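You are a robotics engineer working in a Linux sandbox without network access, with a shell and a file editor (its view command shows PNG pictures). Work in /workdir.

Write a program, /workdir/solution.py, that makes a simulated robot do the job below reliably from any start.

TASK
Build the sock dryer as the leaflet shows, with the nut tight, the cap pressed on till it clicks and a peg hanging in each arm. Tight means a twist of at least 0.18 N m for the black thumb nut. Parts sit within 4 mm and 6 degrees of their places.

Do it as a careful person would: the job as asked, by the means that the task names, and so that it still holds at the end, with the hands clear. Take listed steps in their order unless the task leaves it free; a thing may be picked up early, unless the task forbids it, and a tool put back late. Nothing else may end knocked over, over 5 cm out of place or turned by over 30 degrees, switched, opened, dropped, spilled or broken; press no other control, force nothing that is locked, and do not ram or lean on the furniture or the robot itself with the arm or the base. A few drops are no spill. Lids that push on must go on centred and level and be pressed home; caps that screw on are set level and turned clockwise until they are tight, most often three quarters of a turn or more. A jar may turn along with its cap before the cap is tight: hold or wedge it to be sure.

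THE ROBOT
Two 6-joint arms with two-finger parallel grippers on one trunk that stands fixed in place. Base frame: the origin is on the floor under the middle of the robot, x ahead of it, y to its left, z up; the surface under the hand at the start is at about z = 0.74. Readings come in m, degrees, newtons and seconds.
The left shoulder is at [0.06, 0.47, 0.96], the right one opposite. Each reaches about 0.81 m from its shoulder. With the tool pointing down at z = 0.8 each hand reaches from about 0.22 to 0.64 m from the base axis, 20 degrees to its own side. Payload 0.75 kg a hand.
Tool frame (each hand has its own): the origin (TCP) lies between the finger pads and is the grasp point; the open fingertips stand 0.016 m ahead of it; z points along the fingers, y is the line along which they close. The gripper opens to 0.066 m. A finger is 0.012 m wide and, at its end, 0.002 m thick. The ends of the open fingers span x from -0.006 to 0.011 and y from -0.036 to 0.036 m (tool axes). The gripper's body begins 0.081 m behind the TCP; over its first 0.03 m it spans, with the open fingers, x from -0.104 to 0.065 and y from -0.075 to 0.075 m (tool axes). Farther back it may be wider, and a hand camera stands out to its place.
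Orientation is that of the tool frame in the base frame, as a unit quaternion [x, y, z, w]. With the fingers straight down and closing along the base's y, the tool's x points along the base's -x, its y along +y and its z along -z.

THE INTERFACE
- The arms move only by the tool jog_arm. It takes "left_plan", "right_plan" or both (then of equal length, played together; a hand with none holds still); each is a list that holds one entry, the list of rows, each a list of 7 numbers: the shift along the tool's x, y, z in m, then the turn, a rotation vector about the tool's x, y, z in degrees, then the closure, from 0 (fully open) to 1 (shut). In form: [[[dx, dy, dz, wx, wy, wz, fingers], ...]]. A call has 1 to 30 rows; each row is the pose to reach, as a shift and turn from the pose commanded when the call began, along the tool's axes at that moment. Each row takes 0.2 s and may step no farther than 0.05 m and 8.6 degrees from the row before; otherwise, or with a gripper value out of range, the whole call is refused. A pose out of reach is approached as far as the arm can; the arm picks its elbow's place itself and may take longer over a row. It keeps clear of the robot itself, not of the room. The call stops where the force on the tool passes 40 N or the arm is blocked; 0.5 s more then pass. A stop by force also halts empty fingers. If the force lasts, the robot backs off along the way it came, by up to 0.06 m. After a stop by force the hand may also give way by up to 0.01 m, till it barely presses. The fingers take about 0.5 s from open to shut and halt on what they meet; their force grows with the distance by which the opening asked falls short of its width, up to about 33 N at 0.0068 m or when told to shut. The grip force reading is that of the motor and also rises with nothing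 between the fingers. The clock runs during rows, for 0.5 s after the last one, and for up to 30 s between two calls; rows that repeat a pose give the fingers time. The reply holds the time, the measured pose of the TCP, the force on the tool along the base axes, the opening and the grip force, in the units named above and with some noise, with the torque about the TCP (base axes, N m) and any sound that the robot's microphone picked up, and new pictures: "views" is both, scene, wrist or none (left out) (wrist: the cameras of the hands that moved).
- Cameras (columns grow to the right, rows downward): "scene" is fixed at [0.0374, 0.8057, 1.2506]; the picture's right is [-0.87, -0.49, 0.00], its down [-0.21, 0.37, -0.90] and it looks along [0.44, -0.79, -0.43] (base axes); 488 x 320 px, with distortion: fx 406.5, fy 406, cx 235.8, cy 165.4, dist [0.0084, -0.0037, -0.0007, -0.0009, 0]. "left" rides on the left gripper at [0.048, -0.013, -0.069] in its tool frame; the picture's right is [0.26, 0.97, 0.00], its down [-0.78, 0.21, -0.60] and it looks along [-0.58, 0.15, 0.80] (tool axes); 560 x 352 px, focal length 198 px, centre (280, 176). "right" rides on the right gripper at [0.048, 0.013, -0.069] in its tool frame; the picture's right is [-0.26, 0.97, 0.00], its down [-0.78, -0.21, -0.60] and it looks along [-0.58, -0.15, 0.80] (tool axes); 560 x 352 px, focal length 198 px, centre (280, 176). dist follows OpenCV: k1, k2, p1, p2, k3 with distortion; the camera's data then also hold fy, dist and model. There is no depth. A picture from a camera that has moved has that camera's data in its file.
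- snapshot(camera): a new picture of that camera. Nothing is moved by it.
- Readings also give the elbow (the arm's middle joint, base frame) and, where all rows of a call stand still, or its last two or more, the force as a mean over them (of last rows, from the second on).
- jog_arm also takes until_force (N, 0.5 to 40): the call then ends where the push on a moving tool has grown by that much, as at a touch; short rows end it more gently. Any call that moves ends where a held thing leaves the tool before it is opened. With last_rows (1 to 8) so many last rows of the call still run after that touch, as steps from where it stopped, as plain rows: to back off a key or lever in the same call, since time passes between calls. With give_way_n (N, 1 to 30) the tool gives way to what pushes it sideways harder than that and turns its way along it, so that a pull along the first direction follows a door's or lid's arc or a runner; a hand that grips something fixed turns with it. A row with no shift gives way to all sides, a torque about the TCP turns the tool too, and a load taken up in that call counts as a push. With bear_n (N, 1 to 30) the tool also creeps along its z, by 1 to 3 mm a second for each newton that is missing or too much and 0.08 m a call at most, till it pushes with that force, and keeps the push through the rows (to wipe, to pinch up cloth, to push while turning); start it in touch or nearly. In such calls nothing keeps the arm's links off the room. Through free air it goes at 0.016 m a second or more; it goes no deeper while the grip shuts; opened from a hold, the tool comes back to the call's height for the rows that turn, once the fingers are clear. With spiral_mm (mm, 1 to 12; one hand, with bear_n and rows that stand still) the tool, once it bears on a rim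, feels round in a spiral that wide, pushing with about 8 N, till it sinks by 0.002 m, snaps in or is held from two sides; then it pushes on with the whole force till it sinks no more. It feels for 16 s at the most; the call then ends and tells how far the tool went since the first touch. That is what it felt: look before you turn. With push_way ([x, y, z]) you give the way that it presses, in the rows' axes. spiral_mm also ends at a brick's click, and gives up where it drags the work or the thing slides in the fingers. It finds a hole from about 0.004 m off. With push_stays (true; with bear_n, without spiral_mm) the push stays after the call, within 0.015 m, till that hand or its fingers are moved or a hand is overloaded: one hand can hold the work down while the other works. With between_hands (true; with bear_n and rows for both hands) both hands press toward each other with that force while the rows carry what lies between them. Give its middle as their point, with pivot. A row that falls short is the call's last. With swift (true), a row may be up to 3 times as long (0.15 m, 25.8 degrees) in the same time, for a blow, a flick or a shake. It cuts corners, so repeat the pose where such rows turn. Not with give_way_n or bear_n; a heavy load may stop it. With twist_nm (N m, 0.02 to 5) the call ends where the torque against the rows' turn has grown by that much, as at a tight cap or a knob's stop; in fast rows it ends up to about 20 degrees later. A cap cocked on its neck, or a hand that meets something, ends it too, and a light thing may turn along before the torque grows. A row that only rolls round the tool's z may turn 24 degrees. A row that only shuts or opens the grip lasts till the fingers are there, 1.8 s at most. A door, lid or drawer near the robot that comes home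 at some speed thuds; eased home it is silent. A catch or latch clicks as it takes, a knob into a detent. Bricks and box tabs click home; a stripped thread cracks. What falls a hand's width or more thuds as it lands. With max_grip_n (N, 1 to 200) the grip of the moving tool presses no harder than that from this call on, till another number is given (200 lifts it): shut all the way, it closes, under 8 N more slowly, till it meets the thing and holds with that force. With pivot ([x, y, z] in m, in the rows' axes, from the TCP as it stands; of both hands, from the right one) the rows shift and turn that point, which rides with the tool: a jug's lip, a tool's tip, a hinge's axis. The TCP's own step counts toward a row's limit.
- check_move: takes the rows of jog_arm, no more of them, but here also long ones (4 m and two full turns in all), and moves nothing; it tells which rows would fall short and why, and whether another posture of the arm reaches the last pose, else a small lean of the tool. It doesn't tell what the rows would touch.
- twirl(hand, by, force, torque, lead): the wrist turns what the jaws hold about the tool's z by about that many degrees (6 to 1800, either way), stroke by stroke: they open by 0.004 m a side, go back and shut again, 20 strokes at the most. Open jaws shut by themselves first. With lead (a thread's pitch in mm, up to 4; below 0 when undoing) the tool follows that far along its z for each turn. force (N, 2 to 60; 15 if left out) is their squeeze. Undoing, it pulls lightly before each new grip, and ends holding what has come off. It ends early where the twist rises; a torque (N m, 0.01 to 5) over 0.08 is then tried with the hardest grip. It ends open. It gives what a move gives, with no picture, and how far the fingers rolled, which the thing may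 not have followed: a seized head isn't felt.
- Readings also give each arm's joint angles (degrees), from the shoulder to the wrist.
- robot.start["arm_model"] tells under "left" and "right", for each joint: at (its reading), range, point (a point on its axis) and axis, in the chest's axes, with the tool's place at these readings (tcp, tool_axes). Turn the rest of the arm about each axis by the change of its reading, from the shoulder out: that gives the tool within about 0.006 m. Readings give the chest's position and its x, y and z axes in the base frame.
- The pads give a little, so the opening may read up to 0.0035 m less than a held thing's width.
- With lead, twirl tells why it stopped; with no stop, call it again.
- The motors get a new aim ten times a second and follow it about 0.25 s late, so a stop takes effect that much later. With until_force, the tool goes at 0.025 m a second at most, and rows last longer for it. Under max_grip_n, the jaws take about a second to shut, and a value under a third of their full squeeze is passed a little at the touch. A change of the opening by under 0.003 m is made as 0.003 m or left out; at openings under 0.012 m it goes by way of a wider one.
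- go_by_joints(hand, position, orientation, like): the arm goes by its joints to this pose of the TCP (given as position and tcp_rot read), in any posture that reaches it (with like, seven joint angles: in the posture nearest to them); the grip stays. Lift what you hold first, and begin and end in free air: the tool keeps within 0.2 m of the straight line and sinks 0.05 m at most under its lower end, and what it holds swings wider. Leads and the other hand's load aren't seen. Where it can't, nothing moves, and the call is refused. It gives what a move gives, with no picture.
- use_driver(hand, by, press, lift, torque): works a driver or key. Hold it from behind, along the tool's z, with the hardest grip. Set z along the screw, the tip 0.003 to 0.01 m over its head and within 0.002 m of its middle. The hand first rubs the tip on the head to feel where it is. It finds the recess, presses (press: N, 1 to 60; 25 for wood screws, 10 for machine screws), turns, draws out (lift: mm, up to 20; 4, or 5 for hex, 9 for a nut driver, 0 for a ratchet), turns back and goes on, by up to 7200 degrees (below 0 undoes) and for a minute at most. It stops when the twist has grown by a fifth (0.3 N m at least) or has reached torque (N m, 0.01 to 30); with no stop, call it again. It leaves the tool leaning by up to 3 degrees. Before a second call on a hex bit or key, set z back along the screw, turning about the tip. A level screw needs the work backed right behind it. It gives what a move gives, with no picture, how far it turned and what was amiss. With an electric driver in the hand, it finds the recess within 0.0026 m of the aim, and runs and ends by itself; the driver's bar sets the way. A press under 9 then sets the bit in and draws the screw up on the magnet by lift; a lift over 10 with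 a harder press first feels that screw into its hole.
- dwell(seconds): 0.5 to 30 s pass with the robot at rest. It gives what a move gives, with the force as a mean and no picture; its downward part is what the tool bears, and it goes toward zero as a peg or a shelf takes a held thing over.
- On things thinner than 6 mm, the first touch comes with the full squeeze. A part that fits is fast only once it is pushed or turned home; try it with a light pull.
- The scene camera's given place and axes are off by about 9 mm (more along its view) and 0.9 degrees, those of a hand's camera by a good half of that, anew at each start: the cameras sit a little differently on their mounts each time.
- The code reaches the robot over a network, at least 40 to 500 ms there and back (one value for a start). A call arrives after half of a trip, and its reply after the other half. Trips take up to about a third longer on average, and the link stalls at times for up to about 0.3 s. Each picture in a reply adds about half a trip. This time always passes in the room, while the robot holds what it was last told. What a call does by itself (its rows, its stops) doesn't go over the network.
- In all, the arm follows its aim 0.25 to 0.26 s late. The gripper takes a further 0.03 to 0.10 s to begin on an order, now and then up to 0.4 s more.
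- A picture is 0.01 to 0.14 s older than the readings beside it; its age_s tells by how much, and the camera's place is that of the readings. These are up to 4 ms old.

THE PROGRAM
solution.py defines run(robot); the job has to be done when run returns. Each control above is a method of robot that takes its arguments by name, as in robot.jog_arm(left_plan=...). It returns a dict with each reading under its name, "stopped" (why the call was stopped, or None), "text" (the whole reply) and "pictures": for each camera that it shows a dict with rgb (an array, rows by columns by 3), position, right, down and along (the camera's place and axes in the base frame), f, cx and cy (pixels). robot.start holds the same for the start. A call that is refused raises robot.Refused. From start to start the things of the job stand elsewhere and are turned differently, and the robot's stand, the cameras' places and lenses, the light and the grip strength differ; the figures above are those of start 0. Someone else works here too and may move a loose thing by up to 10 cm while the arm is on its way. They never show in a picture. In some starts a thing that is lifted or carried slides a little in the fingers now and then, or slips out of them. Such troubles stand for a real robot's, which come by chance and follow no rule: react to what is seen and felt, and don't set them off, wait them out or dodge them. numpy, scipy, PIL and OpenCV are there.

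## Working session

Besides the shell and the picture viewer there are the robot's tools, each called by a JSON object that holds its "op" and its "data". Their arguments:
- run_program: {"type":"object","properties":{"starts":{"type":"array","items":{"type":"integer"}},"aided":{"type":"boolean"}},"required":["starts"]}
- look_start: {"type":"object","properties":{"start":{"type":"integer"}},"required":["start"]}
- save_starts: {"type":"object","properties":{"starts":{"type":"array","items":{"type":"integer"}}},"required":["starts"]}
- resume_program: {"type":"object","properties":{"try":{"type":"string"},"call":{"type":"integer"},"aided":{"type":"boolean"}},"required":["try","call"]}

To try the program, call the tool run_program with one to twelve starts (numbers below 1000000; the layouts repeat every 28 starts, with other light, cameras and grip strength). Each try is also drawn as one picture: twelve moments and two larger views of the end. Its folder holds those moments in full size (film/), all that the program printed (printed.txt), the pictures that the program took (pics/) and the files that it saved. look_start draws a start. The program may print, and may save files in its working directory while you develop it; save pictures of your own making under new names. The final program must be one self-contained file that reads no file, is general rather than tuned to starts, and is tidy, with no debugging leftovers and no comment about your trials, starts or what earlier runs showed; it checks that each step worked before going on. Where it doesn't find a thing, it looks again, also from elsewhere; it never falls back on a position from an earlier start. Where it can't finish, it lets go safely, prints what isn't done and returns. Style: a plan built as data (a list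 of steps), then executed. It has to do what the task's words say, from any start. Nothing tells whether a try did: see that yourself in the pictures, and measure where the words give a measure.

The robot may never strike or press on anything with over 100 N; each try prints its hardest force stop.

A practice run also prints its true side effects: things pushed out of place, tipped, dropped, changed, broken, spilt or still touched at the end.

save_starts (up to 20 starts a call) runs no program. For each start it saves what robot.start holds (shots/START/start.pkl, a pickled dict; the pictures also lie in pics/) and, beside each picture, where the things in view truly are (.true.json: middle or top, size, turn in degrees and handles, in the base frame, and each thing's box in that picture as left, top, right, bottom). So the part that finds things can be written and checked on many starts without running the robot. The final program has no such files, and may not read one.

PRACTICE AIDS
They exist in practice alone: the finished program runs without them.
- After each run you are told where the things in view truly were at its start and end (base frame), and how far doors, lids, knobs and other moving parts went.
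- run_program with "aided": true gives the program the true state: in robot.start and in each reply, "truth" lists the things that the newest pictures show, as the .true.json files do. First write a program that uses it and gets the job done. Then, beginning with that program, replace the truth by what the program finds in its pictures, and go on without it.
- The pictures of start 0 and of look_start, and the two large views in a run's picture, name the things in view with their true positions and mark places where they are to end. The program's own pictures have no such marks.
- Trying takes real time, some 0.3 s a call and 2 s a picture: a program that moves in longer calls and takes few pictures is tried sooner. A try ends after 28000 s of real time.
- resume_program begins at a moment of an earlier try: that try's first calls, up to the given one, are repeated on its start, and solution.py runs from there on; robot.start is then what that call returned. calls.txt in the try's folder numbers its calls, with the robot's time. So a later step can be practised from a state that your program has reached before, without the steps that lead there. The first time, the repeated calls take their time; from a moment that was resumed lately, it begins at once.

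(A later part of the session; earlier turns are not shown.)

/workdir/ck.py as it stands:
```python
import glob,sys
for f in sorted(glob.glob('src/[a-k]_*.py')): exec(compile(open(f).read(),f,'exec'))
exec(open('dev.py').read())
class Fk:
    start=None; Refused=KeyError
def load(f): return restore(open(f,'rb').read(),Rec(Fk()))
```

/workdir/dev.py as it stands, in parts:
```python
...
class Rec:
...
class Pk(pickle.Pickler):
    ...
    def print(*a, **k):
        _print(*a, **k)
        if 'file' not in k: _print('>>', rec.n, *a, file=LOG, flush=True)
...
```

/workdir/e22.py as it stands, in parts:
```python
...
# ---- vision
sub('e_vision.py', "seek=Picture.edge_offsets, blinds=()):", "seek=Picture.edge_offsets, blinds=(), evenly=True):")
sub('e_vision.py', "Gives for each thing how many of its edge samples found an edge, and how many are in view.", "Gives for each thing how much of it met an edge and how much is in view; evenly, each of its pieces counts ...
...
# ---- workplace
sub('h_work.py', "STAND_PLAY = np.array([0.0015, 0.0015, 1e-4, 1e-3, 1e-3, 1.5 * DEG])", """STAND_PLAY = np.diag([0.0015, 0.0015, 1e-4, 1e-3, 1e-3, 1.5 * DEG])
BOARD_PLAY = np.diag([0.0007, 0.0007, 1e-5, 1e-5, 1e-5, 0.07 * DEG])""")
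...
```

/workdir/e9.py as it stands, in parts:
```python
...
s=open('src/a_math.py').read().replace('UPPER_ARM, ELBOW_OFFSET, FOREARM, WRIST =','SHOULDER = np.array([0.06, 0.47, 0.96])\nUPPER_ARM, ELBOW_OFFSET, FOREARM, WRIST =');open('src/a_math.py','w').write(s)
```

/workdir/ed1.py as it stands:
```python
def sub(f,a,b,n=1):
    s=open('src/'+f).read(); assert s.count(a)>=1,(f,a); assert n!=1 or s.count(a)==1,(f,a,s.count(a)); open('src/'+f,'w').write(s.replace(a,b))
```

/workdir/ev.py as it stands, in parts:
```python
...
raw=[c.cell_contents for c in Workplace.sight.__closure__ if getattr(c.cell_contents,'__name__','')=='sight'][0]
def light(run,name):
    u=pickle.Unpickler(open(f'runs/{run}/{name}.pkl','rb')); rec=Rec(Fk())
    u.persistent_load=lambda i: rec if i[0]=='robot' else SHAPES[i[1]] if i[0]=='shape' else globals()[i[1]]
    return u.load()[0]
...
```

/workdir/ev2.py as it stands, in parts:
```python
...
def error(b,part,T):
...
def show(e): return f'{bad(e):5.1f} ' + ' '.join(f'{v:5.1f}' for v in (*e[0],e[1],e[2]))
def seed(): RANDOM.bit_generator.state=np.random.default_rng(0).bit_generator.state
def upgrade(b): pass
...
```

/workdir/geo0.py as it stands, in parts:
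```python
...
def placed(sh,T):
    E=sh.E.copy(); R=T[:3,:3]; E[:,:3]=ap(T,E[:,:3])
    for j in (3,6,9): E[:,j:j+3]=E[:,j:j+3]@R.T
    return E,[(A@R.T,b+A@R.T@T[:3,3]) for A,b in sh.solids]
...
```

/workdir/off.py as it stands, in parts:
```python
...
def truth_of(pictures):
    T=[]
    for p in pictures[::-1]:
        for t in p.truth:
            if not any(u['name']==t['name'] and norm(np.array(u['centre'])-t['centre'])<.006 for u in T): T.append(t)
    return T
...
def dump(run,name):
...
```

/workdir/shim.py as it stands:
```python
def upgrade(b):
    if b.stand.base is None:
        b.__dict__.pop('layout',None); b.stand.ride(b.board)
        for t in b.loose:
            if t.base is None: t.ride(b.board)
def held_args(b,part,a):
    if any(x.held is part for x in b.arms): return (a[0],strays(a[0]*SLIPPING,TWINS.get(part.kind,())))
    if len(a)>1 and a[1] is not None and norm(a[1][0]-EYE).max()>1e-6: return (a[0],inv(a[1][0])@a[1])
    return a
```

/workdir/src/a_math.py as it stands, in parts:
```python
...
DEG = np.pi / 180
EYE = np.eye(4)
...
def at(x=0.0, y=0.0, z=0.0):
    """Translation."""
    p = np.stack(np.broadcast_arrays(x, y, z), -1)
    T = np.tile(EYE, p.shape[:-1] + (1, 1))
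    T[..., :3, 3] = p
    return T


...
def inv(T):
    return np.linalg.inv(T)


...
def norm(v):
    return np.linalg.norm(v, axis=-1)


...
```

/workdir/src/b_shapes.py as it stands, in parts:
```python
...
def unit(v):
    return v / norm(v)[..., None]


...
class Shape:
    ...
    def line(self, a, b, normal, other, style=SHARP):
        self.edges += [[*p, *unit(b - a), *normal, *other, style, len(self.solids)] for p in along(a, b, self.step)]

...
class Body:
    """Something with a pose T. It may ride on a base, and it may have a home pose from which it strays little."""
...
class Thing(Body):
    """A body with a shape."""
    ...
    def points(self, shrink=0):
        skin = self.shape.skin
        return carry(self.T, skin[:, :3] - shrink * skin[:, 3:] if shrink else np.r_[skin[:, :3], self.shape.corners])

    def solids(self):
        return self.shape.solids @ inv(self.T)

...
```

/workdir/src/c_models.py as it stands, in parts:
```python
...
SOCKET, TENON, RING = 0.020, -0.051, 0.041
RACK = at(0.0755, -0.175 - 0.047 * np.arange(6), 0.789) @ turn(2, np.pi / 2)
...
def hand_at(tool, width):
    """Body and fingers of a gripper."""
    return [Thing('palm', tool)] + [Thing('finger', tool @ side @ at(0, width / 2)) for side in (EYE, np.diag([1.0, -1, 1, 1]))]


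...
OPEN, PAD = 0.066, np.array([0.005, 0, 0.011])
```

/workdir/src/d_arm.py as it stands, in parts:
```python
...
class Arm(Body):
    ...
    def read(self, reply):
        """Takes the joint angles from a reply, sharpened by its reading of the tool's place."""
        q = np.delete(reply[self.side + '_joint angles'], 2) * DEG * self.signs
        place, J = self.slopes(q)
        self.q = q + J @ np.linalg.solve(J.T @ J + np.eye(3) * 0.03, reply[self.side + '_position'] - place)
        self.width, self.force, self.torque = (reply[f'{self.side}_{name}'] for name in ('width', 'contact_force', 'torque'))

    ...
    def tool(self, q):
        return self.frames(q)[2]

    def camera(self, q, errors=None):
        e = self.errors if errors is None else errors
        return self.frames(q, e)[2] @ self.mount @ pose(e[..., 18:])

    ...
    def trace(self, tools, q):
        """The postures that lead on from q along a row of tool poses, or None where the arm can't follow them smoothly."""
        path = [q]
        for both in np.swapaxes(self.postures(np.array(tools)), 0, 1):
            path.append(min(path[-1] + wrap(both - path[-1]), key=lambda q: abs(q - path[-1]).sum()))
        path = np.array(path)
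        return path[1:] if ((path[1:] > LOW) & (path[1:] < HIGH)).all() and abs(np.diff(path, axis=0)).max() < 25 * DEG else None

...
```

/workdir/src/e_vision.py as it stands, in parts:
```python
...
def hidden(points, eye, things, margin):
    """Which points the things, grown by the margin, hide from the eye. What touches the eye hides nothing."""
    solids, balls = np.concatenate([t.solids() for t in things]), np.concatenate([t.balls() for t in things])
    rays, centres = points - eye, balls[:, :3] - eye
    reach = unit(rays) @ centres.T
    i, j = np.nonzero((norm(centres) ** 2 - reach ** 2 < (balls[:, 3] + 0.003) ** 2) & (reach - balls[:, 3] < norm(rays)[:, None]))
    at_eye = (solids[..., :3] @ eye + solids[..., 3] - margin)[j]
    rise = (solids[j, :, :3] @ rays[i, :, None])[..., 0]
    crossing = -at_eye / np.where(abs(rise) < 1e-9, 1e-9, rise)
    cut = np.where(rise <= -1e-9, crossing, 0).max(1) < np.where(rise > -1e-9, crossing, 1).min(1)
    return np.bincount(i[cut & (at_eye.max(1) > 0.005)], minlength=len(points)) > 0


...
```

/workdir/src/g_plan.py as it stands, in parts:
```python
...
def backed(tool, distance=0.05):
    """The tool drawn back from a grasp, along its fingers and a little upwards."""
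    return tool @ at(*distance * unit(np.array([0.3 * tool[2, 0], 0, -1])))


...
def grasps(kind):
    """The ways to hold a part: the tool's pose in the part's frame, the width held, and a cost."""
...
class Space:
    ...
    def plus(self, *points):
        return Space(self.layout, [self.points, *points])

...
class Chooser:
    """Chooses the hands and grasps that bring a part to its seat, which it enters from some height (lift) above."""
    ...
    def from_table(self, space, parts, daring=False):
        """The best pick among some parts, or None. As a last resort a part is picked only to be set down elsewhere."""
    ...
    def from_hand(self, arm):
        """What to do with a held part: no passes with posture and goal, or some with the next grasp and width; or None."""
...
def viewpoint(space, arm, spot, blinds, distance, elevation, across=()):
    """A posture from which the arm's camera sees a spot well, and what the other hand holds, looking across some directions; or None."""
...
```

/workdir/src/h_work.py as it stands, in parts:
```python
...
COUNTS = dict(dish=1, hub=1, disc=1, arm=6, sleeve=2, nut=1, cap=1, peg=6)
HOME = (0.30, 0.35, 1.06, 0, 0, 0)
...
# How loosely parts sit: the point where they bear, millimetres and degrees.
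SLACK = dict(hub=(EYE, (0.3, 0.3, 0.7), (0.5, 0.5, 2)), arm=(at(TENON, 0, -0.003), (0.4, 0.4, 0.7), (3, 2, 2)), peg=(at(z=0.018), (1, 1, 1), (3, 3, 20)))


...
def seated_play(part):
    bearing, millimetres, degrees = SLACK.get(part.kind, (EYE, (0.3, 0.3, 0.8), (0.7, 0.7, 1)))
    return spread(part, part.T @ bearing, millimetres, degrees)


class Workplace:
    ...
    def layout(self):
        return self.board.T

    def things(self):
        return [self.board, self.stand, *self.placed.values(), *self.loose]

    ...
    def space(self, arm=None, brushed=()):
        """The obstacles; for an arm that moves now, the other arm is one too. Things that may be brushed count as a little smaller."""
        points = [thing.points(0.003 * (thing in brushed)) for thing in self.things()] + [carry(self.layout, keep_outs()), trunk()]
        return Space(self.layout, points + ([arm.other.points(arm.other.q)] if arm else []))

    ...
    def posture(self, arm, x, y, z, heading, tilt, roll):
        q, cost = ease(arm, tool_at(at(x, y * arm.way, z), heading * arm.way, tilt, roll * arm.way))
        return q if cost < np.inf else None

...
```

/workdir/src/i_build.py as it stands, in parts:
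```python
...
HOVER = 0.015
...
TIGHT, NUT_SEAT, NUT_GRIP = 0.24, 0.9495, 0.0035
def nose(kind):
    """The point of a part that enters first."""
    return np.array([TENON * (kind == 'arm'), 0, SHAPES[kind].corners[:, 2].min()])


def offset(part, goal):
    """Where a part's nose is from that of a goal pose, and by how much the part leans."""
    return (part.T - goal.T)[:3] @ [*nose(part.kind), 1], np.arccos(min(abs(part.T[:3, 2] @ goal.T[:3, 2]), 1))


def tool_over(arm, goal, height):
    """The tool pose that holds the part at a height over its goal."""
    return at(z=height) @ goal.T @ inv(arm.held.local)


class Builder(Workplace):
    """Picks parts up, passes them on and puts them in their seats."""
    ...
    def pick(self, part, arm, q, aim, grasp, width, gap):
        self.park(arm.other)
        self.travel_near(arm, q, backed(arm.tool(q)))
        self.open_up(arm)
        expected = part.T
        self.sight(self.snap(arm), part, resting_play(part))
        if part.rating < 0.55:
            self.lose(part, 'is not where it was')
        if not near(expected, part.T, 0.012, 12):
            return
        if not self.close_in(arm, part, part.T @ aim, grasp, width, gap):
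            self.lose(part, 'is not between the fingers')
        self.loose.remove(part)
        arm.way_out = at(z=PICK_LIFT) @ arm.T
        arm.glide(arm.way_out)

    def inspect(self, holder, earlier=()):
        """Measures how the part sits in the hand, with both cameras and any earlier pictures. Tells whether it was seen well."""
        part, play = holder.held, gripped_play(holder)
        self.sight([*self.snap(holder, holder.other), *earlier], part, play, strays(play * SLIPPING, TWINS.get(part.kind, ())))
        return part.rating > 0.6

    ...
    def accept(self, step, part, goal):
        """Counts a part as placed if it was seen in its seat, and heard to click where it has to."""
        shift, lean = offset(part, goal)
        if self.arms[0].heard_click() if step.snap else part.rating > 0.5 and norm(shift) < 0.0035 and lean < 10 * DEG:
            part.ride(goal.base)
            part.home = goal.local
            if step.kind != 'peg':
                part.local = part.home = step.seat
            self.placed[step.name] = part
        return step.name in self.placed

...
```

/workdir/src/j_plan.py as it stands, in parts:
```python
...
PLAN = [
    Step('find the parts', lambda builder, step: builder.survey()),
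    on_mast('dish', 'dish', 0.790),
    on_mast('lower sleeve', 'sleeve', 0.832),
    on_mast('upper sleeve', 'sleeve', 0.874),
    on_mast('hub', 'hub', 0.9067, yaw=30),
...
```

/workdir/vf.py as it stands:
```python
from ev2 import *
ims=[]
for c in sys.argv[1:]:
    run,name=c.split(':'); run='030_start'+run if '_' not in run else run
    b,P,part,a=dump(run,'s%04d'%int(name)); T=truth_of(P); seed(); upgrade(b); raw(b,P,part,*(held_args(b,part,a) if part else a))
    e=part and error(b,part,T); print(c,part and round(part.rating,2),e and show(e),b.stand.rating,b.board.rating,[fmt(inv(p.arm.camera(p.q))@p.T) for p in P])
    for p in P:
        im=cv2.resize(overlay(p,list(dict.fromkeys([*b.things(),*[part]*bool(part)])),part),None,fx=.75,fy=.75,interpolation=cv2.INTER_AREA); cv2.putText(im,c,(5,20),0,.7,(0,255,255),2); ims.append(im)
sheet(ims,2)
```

View /workdir/v/a.png

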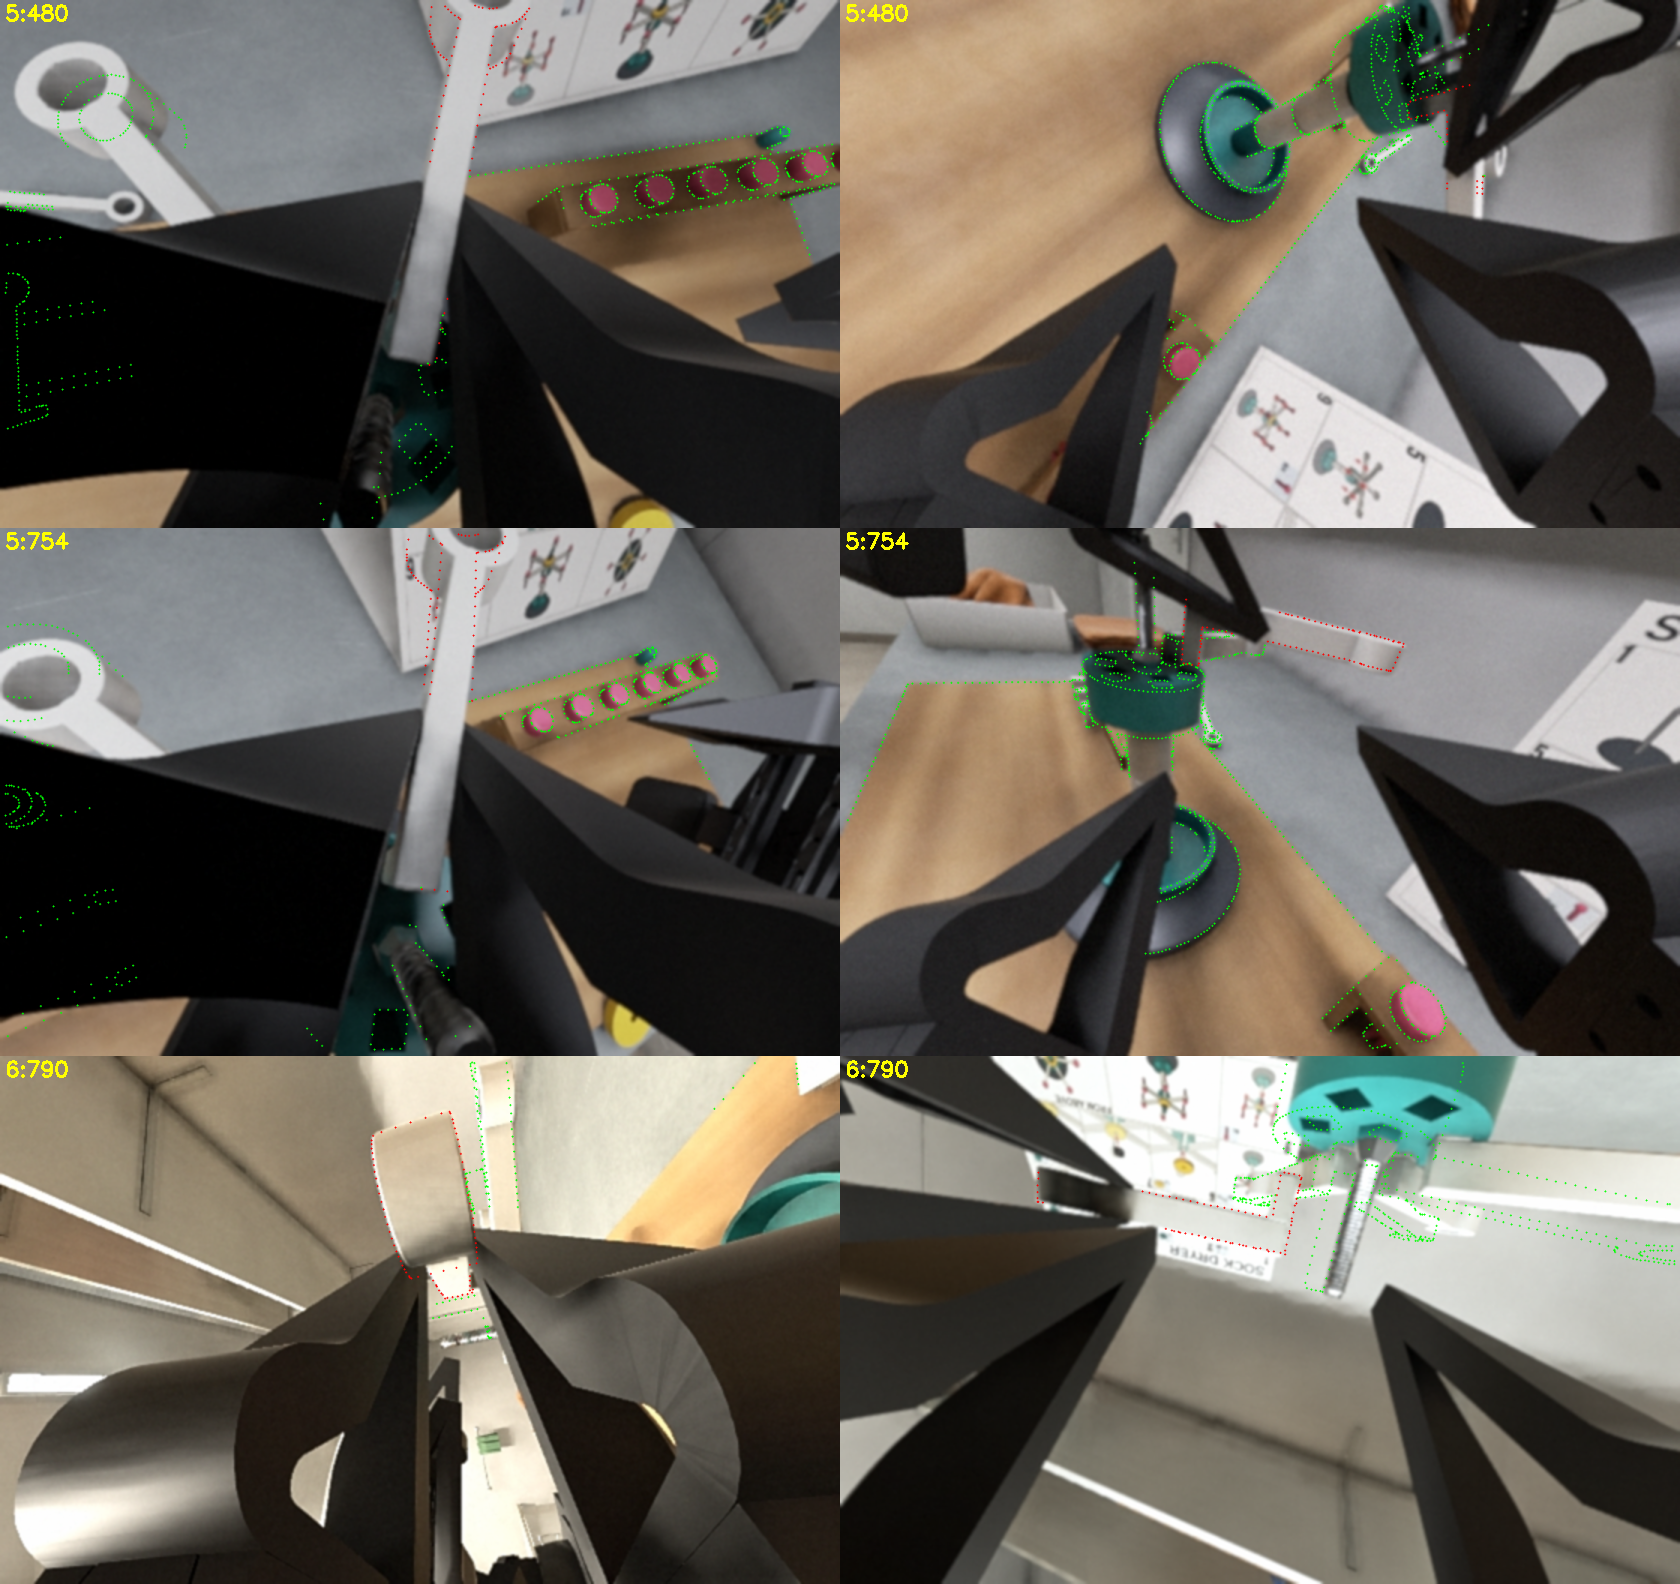

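```bash
cd /workdir; export OMP_NUM_THREADS=1 OPENBLAS_NUM_THREADS=1; cat > e23.py <<'EOF'
from ed1 import sub
sub('e_vision.py', " What touches the eye hides nothing.", " What nearly touches the eye is shrunk.")
sub('e_vision.py', "i[cut & (at_eye.max(1) > 0.005)]", "i[cut]")
sub('e_vision.py', "    rise = (solids[j", "    at_eye += np.maximum(0.006 - at_eye.max(1, keepdims=True), 0)\n    rise = (solids[j")
EOF
python3 e23.py; python3 vf.py 5:677 5:425
cat > ev3.py <<'EOF'
from ev2 import *
import re
for run in sys.argv[1:]:
    old={int(m[1]):float(m[2]) for m in re.finditer(r'sight (\d+) [a-z]+ (\d\.\d\d)',open(f'runs/{run}/trace.txt').read())}
    for f in sorted(glob.glob(f'runs/{run}/s[0-9]*.pkl')):
        name=f[-9:-4]; b,part,a,ns=light(run,name)
        held=part is not None and any(x.held is part for x in b.arms)
        if held and part.kind=='arm': continue
        b,P,part,a=dump(run,name); T=truth_of(P); seed(); upgrade(b); t=time.time()
        what='none' if part is None else 'held' if held else 'pick' if part in b.loose else 'look' if len(a)>1 else 'seat'
        raw(b,P,part,*(held_args(b,part,a) if part else a))
        e=part and error(b,part,T)
        print(run,name,what,part and part.kind,f'old {old.get(int(name[1:]),0):.2f} new {part.rating if part else 0:.2f} stand {b.stand.rating:.2f} board {b.board.rating:.2f} err',show(e) if e else '-1',f'{time.time()-t:.1f}',flush=True)
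EOF
(python3 ev3.py 030_start1 030_start3 030_start5 030_start10 030_start12 030_start6 > ev/oa.txt 2>&1 &
python3 ev3.py 030_start9 030_start17 030_start22 030_start23 > ev/ob.txt 2>&1; wait); cat ev/oa.txt ev/ob.txt > ev/o1.txt
cat > ev3s.py <<'EOF'
import sys,numpy as np,collections
D=collections.defaultdict(list)
for l in open(sys.argv[1]):
    r=l.split()
    if 'err' in r and r[2]!='none': D[r[2],r[3]].append((float(r[5]),float(r[7]),float(r[13])))
for k,v in sorted(D.items()):
    v=np.array(v); print(*k,len(v),'old',np.percentile(v[:,0],[0,10,50]).round(2),'new',np.percentile(v[:,1],[0,10,50]).round(2),'err',np.percentile(v[v[:,2]>=0,2],[50,90,100]).round(1) if (v[:,2]>=0).any() else '')
EOF
python3 ev3s.py ev/o1.txt; grep -A1 again ev/o1.txt | grep -v "^--" | cut -c1-110
```

```text
5:677 0.62   5.5   2.2  -1.5  -0.3   6.8  -2.0 0.553998300712629 0.7817103814181158 [array([ 0.,  0.,  0., -0.,  0.,  0.]), array([ 0.,  0., -0.,  0., -0., -0.])]
5:425 0.75   1.6   0.3  -1.1  -1.7   0.4   0.4 0.6368201199743168 0.7960253215044709 [array([-0., -0.,  0., -0.,  0., -0.]), array([ 0., -0.,  0.,  0.,  0., -0.])]
held cap 23 old [0.51 0.56 0.77] new [0.46 0.64 0.8 ] err 
held disc 24 old [0.75 0.76 0.84] new [0.57 0.66 0.75] err [1.  1.7 1.9]
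held dish 30 old [0.67 0.75 0.83] new [0.59 0.64 0.74] err 
held hub 30 old [0.74 0.85 0.9 ] new [0.66 0.79 0.85] err [1.  1.3 1.7]
held nut 26 old [0.66 0.7  0.75] new [0.63 0.67 0.74] err 
held peg 136 old [0.52 0.62 0.72] new [0.49 0.64 0.72] err [1.  2.3 4.8]
held sleeve 64 old [0.59 0.72 0.82] new [0.56 0.68 0.8 ] err [0.9 1.5 6.1]
look arm 3 old [0.16 0.17 0.22] new [0.21 0.22 0.24] err 
look peg 4 old [0.73 0.74 0.77] new [0.74 0.76 0.83] err [0.7 0.9 0.9]
pick arm 72 old [0.13 0.72 0.87] new [0.02 0.71 0.85] err [ 1.4  3.1 20.6]
pick cap 11 old [0.22 0.68 0.74] new [0.16 0.55 0.8 ] err [2. 2. 2.]
pick disc 9 old [0.81 0.85 0.88] new [0.61 0.75 0.85] err 
pick dish 11 old [0.74 0.85 0.95] new [0.77 0.84 0.9 ] err 
pick hub 10 old [0.9  0.93 0.95] new [0.83 0.85 0.88] err [1.4 1.8 2. ]
pick nut 10 old [0.1  0.67 0.83] new [0.   0.59 0.75] err [0.9 0.9 0.9]
pick peg 42 old [0.59 0.71 0.78] new [0.64 0.65 0.7 ] err [1.5 3.4 5.4]
pick sleeve 20 old [0.74 0.77 0.86] new [0.67 0.77 0.83] err [1.4 2.5 4. ]
seat arm 57 old [0.2  0.69 0.85] new [0.22 0.65 0.81] err [1.1 2.  4. ]
seat cap 6 old [0.75 0.77 0.8 ] new [0.77 0.78 0.82] err 
seat disc 8 old [0.79 0.8  0.82] new [0.68 0.71 0.78] err [0.6 0.6 0.6]
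seat dish 10 old [0.78 0.84 0.9 ] new [0.82 0.85 0.87] err 
seat hub 10 old [0.9  0.91 0.94] new [0.86 0.88 0.9 ] err [0.9 1.3 1.4]
seat nut 125 old [0.7  0.75 0.82] new [0.59 0.65 0.75] err 
seat peg 31 old [0.64 0.7  0.78] new [0.67 0.71 0.77] err [1.  1.7 2.5]
seat sleeve 20 old [0.67 0.69 0.88] new [0.64 0.73 0.84] err [0.8 1.1 1.5]
   again 1124 board 0.8 [-4.8  2.  -0.  -0.  -0.  -0.8]
030_start12 s1124 none None old 0.00 new 0.00 stand 0.00 board 0.84 err -1 0.6
   again 1169 board 0.78 [-4.7  1.8 -0.  -0.  -0.  -0.6]
030_start12 s1169 none None old 0.00 new 0.00 stand 0.00 board 0.88 err -1 0.8
   again 1217 board 0.82 [-6.3  1.3 -0.1  0.  -0.  -0.4]
030_start12 s1217 none None old 0.00 new 0.00 stand 0.00 board 0.85 err -1 0.8
   again 1263 board 0.82 [-5.9  1.  -0.  -0.  -0.  -0.5]
030_start12 s1263 none None old 0.00 new 0.00 stand 0.00 board 0.88 err -1 0.3
   again 1267 board 0.65 [-5.   1.5  0.  -0.  -0.  -0.6]
030_start12 s1267 pick cap old 0.71 new 0.73 stand 0.00 board 0.56 err -1 4.0
   again 1270 board 0.71 [-3.8  1.8  0.  -0.  -0.  -0.8]
030_start12 s1270 pick cap old 0.73 new 0.77 stand 0.67 board 0.65 err -1 3.6
   again 1298 board 0.63 [-6.5  0.4 -0.1  0.  -0.  -0.2]
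030_start12 s1298 none None old 0.00 new 0.00 stand 0.55 board 0.81 err -1 1.4
   again 1301 board 0.7 [-3.6  1.  -0.   0.  -0.  -0.6]
   again 1301 mast 0.77 [-1.   0.3  0.  -0.  -0.1  0.2]
030_start12 s1301 pick cap old 0.68 new 0.55 stand 0.60 board 0.87 err -1 5.2
   again 1316 board 0.52 [-4.9 -1.2  0.  -0.  -0.  -0.7]
030_start12 s1316 held cap old 0.51 new 0.74 stand 0.69 board 0.83 err -1 10.4
   again 1325 mast 0.47 [-1.5  0.8 -0.  -0.  -0.  -1.2]
030_start12 s1325 held cap old 0.52 new 0.50 stand 0.37 board 0.28 err -1 8.2
```

```bash
cd /workdir; export OMP_NUM_THREADS=1 OPENBLAS_NUM_THREADS=1; sed -i 's/return part.rating > 0.6$/return part.rating > 0.58/; s/if part.rating < 0.55:/if part.rating < 0.52:/' src/i_build.py; cat t49.py; python3 - <<'EOF'
import json,glob,numpy as np
for s in range(28):
    T={}
    for f in glob.glob(f'shots/{s}/pics/*.true.json'):
        d=json.load(open(f)); d=d if isinstance(d,list) else d.get('things',d)
        for t in d: T.setdefault(t['name'],[]).append(t.get('centre',t.get('middle')))
    pegs=np.array(T.get('hanging peg',[[0,0,0]])); o=np.array([pegs[0][0]-.0755,pegs[:,1].max()+.175])
    print(s,o.round(3),*[f"{k.split()[-1]}{np.round(np.array(v[0][:2])-o,3).tolist()}" for k,v in T.items() if k in('black thumb nut','mast cap','clamp disc','dryer hub','peg dish')])
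EOF
```

```text
from off import *
G=sys.modules['ck'].__dict__
Fk.start=pickle.load(open('shots/0/start.pkl','rb'))
def world(x,y,upto):
    b=Builder(Rec(Fk())); b.layout=at(x,y); b.board,b.stand=Thing('board',b.layout),Thing('mast',b.layout)
    for a in b.arms: a.q=b.posture(a,*HOME)
    b.loose=[Thing('peg', T) for T in b.layout@RACK]
    for step in PLAN[1:upto]:
        if step.action is Builder.tighten: continue
        b.placed[step.name]=Thing(step.kind,step.seat if step.kind!='nut' else at(z=NUT_SEAT),b.placed.get(step.base,b.stand))
    return b
if __name__=='__main__':
  G['say']=lambda *a:None
  for mx,my in eval(sys.argv[1]):
    out=[]
    for nx,ny in ((.123,-.176),(.123,-.223),(.129,-.277),(.123,-.32)):
        b=world(mx,my,12); nut=Thing('nut',b.layout@at(nx,ny,.757)); b.loose.append(nut); step=PLAN[12]
        c=Chooser(b.space(),b.arms,'nut',b.stand.T@step.seat,step.depth+HOVER)
        for lv,f in enumerate((lambda:c.from_table(b.space(),[nut]),lambda:c.from_table(b.space(),[nut],daring=True),lambda:c.from_table(b.space(brushed=set(b.things())-{nut}),[nut],daring=True))):
            p=f()
            if p: break
        out.append(f'{lv}' if p else '-')
    print(mx,my,out,flush=True)
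0 [ 0.486 -0.08 ] dish[-0.098, 0.429] hub[-0.147, -0.168]
1 [ 0.486 -0.08 ] dish[-0.145, 0.391] hub[-0.082, -0.162]
2 [ 0.486 -0.08 ] dish[-0.183, 0.424] hub[0.02, -0.258]
3 [ 0.536 -0.03 ] dish[-0.094, 0.413] hub[-0.035, -0.188]
4 [ 0.486 -0.08 ] dish[-0.148, 0.34] hub[-0.09, -0.17]
5 [ 0.486 -0.03 ] dish[-0.092, 0.401] hub[-0.05, -0.177]
6 [ 0.486 -0.08 ] dish[-0.096, 0.325] hub[-0.143, -0.169] disc[-0.01, -0.307] nut[0.122, -0.223]
7 [0.436 0.02 ] dish[-0.111, 0.303] hub[0.008, -0.261]
8 [ 0.486 -0.08 ] dish[-0.146, 0.266] hub[-0.027, -0.173]
9 [ 0.486 -0.08 ] dish[-0.118, 0.459] hub[-0.124, -0.282]
10 [0.536 0.02 ] dish[-0.114, 0.36] hub[-0.008, -0.245]
11 [ 0.486 -0.13 ] dish[-0.178, 0.297] hub[-0.161, -0.171] disc[-0.007, -0.248]
12 [0.486 0.02 ] dish[-0.134, 0.277] hub[-0.065, -0.168]
13 [ 0.536 -0.027] dish[-0.18, 0.435] hub[-0.176, -0.212] disc[-0.06, -0.214]
14 [ 0.486 -0.08 ] dish[-0.18, 0.362] hub[-0.018, -0.197]
15 [ 0.486 -0.08 ] dish[-0.182, 0.383] hub[-0.065, -0.189]
16 [ 0.486 -0.03 ] dish[-0.1, 0.452] hub[-0.023, -0.166]
17 [ 0.536 -0.08 ] dish[-0.071, 0.288] hub[-0.017, -0.161] disc[-0.099, -0.205]
18 [ 0.486 -0.08 ] dish[-0.115, 0.36] hub[-0.106, -0.216] disc[-0.146, -0.306] nut[-0.029, -0.267]
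19 [ 0.486 -0.127] dish[-0.116, 0.46] hub[-0.049, -0.117] disc[0.015, -0.246]
20 [ 0.486 -0.13 ] dish[-0.095, 0.446] hub[-0.064, -0.222]
21 [ 0.486 -0.03 ] dish[-0.115, 0.36] hub[-0.167, -0.267]
22 [0.536 0.02 ] dish[-0.095, 0.384] hub[-0.022, -0.187]
23 [ 0.536 -0.13 ] dish[-0.101, 0.389] hub[-0.041, -0.169]
24 [0.436 0.02 ] dish[-0.081, 0.361] hub[0.014, -0.308] disc[-0.087, -0.285]
25 [ 0.486 -0.08 ] dish[-0.15, 0.411] hub[-0.064, -0.215]
26 [0.586 0.02 ] dish[-0.186, 0.326] hub[0.009, -0.164]
27 [0.486 0.02 ] dish[-0.161, 0.362] hub[-0.015, -0.203]
```

```bash
cd /workdir; export OMP_NUM_THREADS=1 OPENBLAS_NUM_THREADS=1; cat > t63.py <<'EOF'
from ev2 import *
seen={}
for d in sorted(glob.glob('runs/0[23]*/ck_00.pkl')):
    try: b=load(d); seen[int(d.split('start')[1].split('/')[0])]=b
    except Exception as e: pass
for s,b in sorted(seen.items()):
    print(s,b.layout[:2,3].round(3),*[f"{t.kind}{(inv(b.layout)@t.T)[:2,3].round(3).tolist()}" for t in b.loose if t.kind in('nut','cap','disc','sleeve')])
EOF
python3 t63.py; cat > t64.py <<'EOF'
from off import *
G=sys.modules['ck'].__dict__
Fk.start=pickle.load(open('shots/0/start.pkl','rb'))
def world(x,y,upto):
    b=Builder(Rec(Fk())); b.board=Thing('board',at(x,y)); b.stand=Thing('mast',EYE,b.board)
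    for a in b.arms: a.q=b.posture(a,*HOME)
    b.loose=[Thing('peg', T,b.board) for T in RACK]
    for step in PLAN[1:upto]:
        if step.action is Builder.tighten: continue
        b.placed[step.name]=Thing(step.kind,step.seat if step.kind!='nut' else at(z=NUT_SEAT),b.placed.get(step.base,b.stand))
        if step.kind=='peg': b.loose.pop(0)
    return b
def level(b,part,step):
    c=Chooser(b.space(),b.arms,part.kind,b.placed.get(step.base,b.stand).T@step.seat,step.depth+HOVER)
    for lv,f in enumerate((lambda:c.from_table(b.space(),[part]),lambda:c.from_table(b.space(),[part],daring=True),lambda:c.from_table(b.space(brushed=set(b.things())-{part}),[part],daring=True))):
        if f(): return str(lv)
    return '-'
if __name__=='__main__':
  G['say']=lambda *a:None
  kind=sys.argv[1]; i=dict(nut=12,cap=14)[kind]
  for mx,my in eval(sys.argv[2]):
    print(kind,mx,my)
    for nx in (.11,.118,.126,.14,.155):
      out=[]
      for ny in (-.05,-.1,-.14,-.176,-.22,-.28,-.34,-.4,-.45):
        b=world(mx,my,i); part=Thing(kind,b.layout@at(nx,ny,(.757 if kind=='nut' else .759)-.009*(nx>.135))); b.loose.append(part)
        out.append(level(b,part,PLAN[i]))
      print(nx,*out,flush=True)
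EOF
(python3 t64.py nut "[(.486,-.08),(.536,.02)]" > o1.txt & python3 t64.py cap "[(.486,-.08),(.536,.02)]" > o2.txt; wait); paste o1.txt o2.txt
```

```text
0 [ 0.48 -0.08] disc[0.031, -0.217] sleeve[0.132, 0.354] sleeve[-0.19, 0.357] nut[-0.072, -0.235] cap[0.01, -0.135]
1 [ 0.488 -0.082] disc[-0.127, -0.274] sleeve[-0.057, 0.254] sleeve[-0.153, 0.246] nut[-0.019, -0.244] cap[-0.101, -0.086]
3 [ 0.535 -0.029] disc[0.015, -0.294] sleeve[-0.04, 0.291] sleeve[0.175, 0.378] nut[-0.163, -0.226] cap[-0.137, -0.094]
4 [ 0.48 -0.08] disc[0.003, -0.28] sleeve[-0.053, 0.327] sleeve[0.189, 0.173] nut[-0.184, -0.263] cap[-0.18, -0.15]
5 [ 0.486 -0.03 ] disc[-0.2, -0.18] sleeve[0.133, 0.376] sleeve[-0.164, 0.309] nut[-0.133, -0.282] cap[0.125, -0.432]
6 [ 0.484 -0.076] disc[-0.01, -0.307] sleeve[-0.168, 0.196] sleeve[-0.183, 0.264] nut[0.122, -0.223] cap[-0.131, -0.412]
7 [0.44 0.02] disc[-0.082, -0.277] sleeve[-0.139, 0.454] sleeve[0.174, 0.277] nut[-0.039, -0.172] cap[-0.17, -0.138]
9 [ 0.49  -0.078] disc[-0.164, -0.196] sleeve[-0.131, 0.213] sleeve[-0.102, 0.278] nut[0.028, -0.264] cap[-0.089, -0.097]
10 [0.541 0.026] disc[-0.138, -0.303] sleeve[0.155, 0.23] sleeve[-0.065, 0.251] nut[-0.088, -0.176] cap[-0.016, -0.135]
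11 [ 0.5  -0.14] disc[-0.007, -0.248] sleeve[-0.115, 0.185] sleeve[0.016, 0.478] nut[-0.113, -0.274] cap[-0.012, -0.118]
12 [0.488 0.021] disc[-0.197, -0.245] sleeve[-0.136, 0.183] sleeve[-0.058, 0.469] nut[-0.17, -0.161] cap[0.127, -0.34]
13 [0.54 0.02] disc[-0.06, -0.261] sleeve[-0.065, 0.358] sleeve[-0.073, 0.242] nut[0.122, -0.176] cap[-0.107, -0.065]
17 [ 0.539 -0.08 ] disc[-0.1, -0.205] sleeve[-0.103, 0.434] sleeve[-0.151, 0.204] nut[0.129, -0.277] cap[-0.18, -0.134]
19 [ 0.48 -0.08] disc[0.015, -0.293] sleeve[-0.115, 0.185] sleeve[-0.166, 0.25] nut[-0.164, -0.225] cap[-0.139, -0.373]
20 [ 0.5  -0.16] disc[-0.05, -0.3] sleeve[-0.163, 0.348] sleeve[0.176, 0.256] nut[-0.191, -0.222] cap[-0.117, -0.437]
22 [0.535 0.022] disc[0.024, -0.28] sleeve[0.166, 0.192] sleeve[-0.16, 0.26] nut[-0.1, -0.234] cap[-0.191, -0.338]
23 [ 0.524 -0.137] disc[-0.17, -0.24] sleeve[0.011, 0.479] sleeve[-0.077, 0.243] nut[0.026, -0.3] cap[-0.17, -0.34]
26 [0.56 0.02] disc[-0.009, -0.308] sleeve[-0.106, 0.284] sleeve[-0.154, 0.208] nut[-0.113, -0.215] cap[-0.119, -0.07]
27 [ 0.5 -0. ] disc[-0.096, -0.306] sleeve[-0.146, 0.177] sleeve[-0.071, 0.287] nut[-0.187, -0.283] cap[-0.074, -0.127]
nut 0.486 -0.08	cap 0.486 -0.08
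0.11 - 1 0 0 0 0 0 1 0	0.11 - 0 0 1 0 0 0 1 0
0.118 - 1 0 0 0 0 0 0 0	0.118 - 1 0 0 0 0 0 0 0
0.126 - 0 0 0 0 0 0 0 0	0.126 - 1 0 0 0 0 0 0 0
0.14 - - 1 1 1 1 1 1 0	0.14 - - 1 1 1 1 1 1 0
0.155 - - 0 0 0 0 0 0 0	0.155 - - 0 0 0 0 0 0 0
nut 0.536 0.02	cap 0.536 0.02
0.11 - - 2 - - - 1 1 0	0.11 - - - - - 2 2 1 0
0.118 - - 2 - - 1 1 0 0	0.118 - - - - - 1 1 0 0
0.126 - - - - 2 0 0 0 0	0.126 - - - - 1 0 0 0 0
0.14 - - - - 1 1 1 1 0	0.14 - - - - 2 1 1 1 0
0.155 - - - - 1 0 0 0 0	0.155 - - - - 1 0 0 0 0
```

```bash
cd /workdir; export OMP_NUM_THREADS=1 OPENBLAS_NUM_THREADS=1; cat > e24.py <<'EOF'
from ed1 import sub
sub('h_work.py', """SLACK = dict(hub=(EYE, (0.3, 0.3, 0.7), (0.5, 0.5, 2)), arm=(at(TENON, 0, -0.003), (0.4, 0.4, 0.7), (3, 2, 2)), peg=(at(z=0.018), (1, 1, 1), (3, 3, 20)))
""", """SLACK = dict.fromkeys(COUNTS, (EYE, (0.3, 0.3, 0.8), (0.7, 0.7, 1))) | dict(
    hub=(EYE, (0.3, 0.3, 0.7), (0.5, 0.5, 2)), arm=(at(TENON, 0, -0.003), (0.4, 0.4, 0.7), (3, 2, 2)), peg=(at(z=0.018), (1, 1, 1), (3, 3, 20)))
""")
sub('h_work.py', "SLACK.get(part.kind, (EYE, (0.3, 0.3, 0.8), (0.7, 0.7, 1)))", "SLACK[part.kind]")
sub('i_build.py', """        shift, lean = offset(part, goal)
        if self.arms[0].heard""", """        shift, lean = (part.T - goal.T) @ SLACK[part.kind][0][:, 3], offset(part, goal)[1]
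        if self.arms[0].heard""")
EOF
python3 e24.py; cat > t65.py <<'EOF'
from t64 import *
b=world(.486,-.08,8); step=PLAN[8]; seat=Body(step.seat,b.placed['hub'])
for k,(T,w,c) in enumerate(zip(*grasps('peg'))): pass
import collections; print(collections.Counter(grasps('peg')[1]), collections.Counter(grasps('arm')[1]))
for i in (5,6,7,8,9,10):
  b=world(.486,-.08,i); step=PLAN[i]; seat=Body(step.seat,b.placed['hub'])
  part=Thing('arm',b.layout@at(.048,.25,.768)); b.loose.append(part)
  c=Chooser(b.space(),b.arms,'arm',seat.T,step.depth+HOVER); p=c.from_table(b.space(),[part]); b.loose.remove(part)
  arm=p.arm; arm.held=part; part.base=arm; part.local=inv(p.grasp); arm.grip=arm.width=p.width
  m=c.from_hand(arm)
  while m[0]:
    arm.held=None; arm=arm.other; arm.held=part; part.base=arm; part.local=inv(m[1][0]); arm.grip=arm.width=m[1][1]; m=c.from_hand(arm)
  q,goal=m[1]; goal=Body(goal); arm.q=arm.line(q,[tool_over(arm,goal,step.depth+HOVER)])[-1]
  sweep=[arm.points(p,OPEN) for p in arm.line(q,[backed(arm.tool(q)),arm.tool(q),at(z=step.depth)@arm.tool(q)],.04)]
  mouth=(at(z=step.depth+.004)@goal.T@[*nose('arm'),1])[:3]; x,y,z=arm.T[:3,:3].T; w=arm.other; w.width=OPEN
  blinds=b.things()+hand_at(arm.T,arm.width); S=b.space(w).plus(*sweep); t=time.time()
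  q1=viewpoint(S,w,mouth,blinds,.12,25+35*abs(y[2]),[x,z]); c1=w.camera(q1)[:3,3]-mouth
  q2=viewpoint(S,w,mouth,blinds,.11,25,[unit(c1)]); c2=w.camera(q2)[:3,3]-mouth
  f=lambda c:(round(norm(c),2),round(np.arctan2(c[1],c[0])/DEG),round(np.arcsin(unit(c)[2])/DEG))
  print(i,arm.side,y.round(1),f(c1),round(abs(unit(c1)@y),2),f(c2),round(np.arccos(unit(c1)@unit(c2))/DEG),round(time.time()-t,1))
EOF
python3 t65.py 2>&1 | grep -v "pick\|from_hand"
```

```text
Counter({np.float64(0.022): 96, np.float64(0.0132): 12, np.float64(0.0072): 2}) Counter({np.float64(0.0092): 152, np.float64(0.0129): 132, np.float64(0.0264): 50})
5 right [ 0.  0. -1.] (np.float64(0.13), 124, 62) 0.88 (np.float64(0.15), 91, 16) 51 0.2
6 right [-0. -0. -1.] (np.float64(0.15), 119, 56) 0.83 (np.float64(0.15), -174, 18) 62 0.2
7 right [ 0. -0.  1.] (np.float64(0.23), 140, 55) 0.82 (np.float64(0.21), 58, 4) 82 0.7
8 right [0. 0. 1.] (np.float64(0.18), 126, 58) 0.85 (np.float64(0.18), 132, 15) 43 1.9
9 right [-0. -0. -1.] (np.float64(0.19), 85, 55) 0.82 (np.float64(0.16), 83, 22) 33 0.8
10 right [-0.  0.  1.] (np.float64(0.16), 101, 68) 0.92 (np.float64(0.21), -175, 18) 71 0.5
```

```bash
cd /workdir; ls; wc -l src/*; cat mk.py; cat s7.py
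```

```text
ba0.pkl
bm.py
ck.py
ck_h014.pkl
ck_n019.pkl
conv.py
cr.py
dev.py
e1.py
e10.py
e11.py
e2.py
e20.py
e21.py
e22.py
e23.py
e24.py
e3.py
e4.py
e5.py
e6.py
e7.py
e8.py
e9.py
ed1.py
ev
ev.py
ev0a.txt
ev0b.txt
ev2.py
ev3.py
ev3s.py
evr.sh
evs.py
evt.py
ex6.py
ex7.py
ex_lib.py
geo0.py
kin0.py
lg.py
lib1.py
mk.py
model0.py
mont.py
o1.txt
o2.txt
off.py
old
pics
pv.py
replay.py
runs
s1.py
s2.py
s3.py
s4.py
s5.py
s6.py
s7.py
s8.py
s9.py
sh.py
shim.py
shots
solution.py
src
st.py
start0
t10.py
t11.py
t12.py
t13.py
t14.py
t15.py
t16.py
t17.py
t18.py
t19.py
t20.py
t21.py
t22.py
t23.py
t24.py
t25.py
t26.py
t27.py
t28.py
t29.py
t30.py
t31.py
t32.py
t33.py
t34.py
t35.py
t36.py
t37.py
t38.py
t39.py
t40.py
t41.py
t42.py
t43.py
t44.py
t45.py
t46.py
t47.py
t48.py
t49.py
t50.py
t51.py
t52.py
t53.py
t54.py
t55.py
t56.py
t57.py
t58.py
t59.py
t60.py
t61.py
t62.py
t63.py
t64.py
t65.py
t8.py
t9.py
tab.py
v
vf.py
vw.py
   131 src/a_math.py
   155 src/b_shapes.py
    79 src/c_models.py
   235 src/d_arm.py
   228 src/e_vision.py
   188 src/f_search.py
   386 src/g_plan.py
   230 src/h_work.py
   326 src/i_build.py
    62 src/j_plan.py
  2020 total
import sys,glob,base64
src=''.join(open(f).read() for f in sorted(glob.glob('src/[a-k]_*.py')))
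res=base64.b64encode(open(sys.argv[2],'rb').read()).decode() if len(sys.argv)>2 else ''
open('solution.py','w').write(src+open('dev.py').read()+f'\nRESUME={res!r}\n'+open(sys.argv[1]).read())
compile(open('solution.py').read(),'solution.py','exec')
def script(b): steps(b)
```

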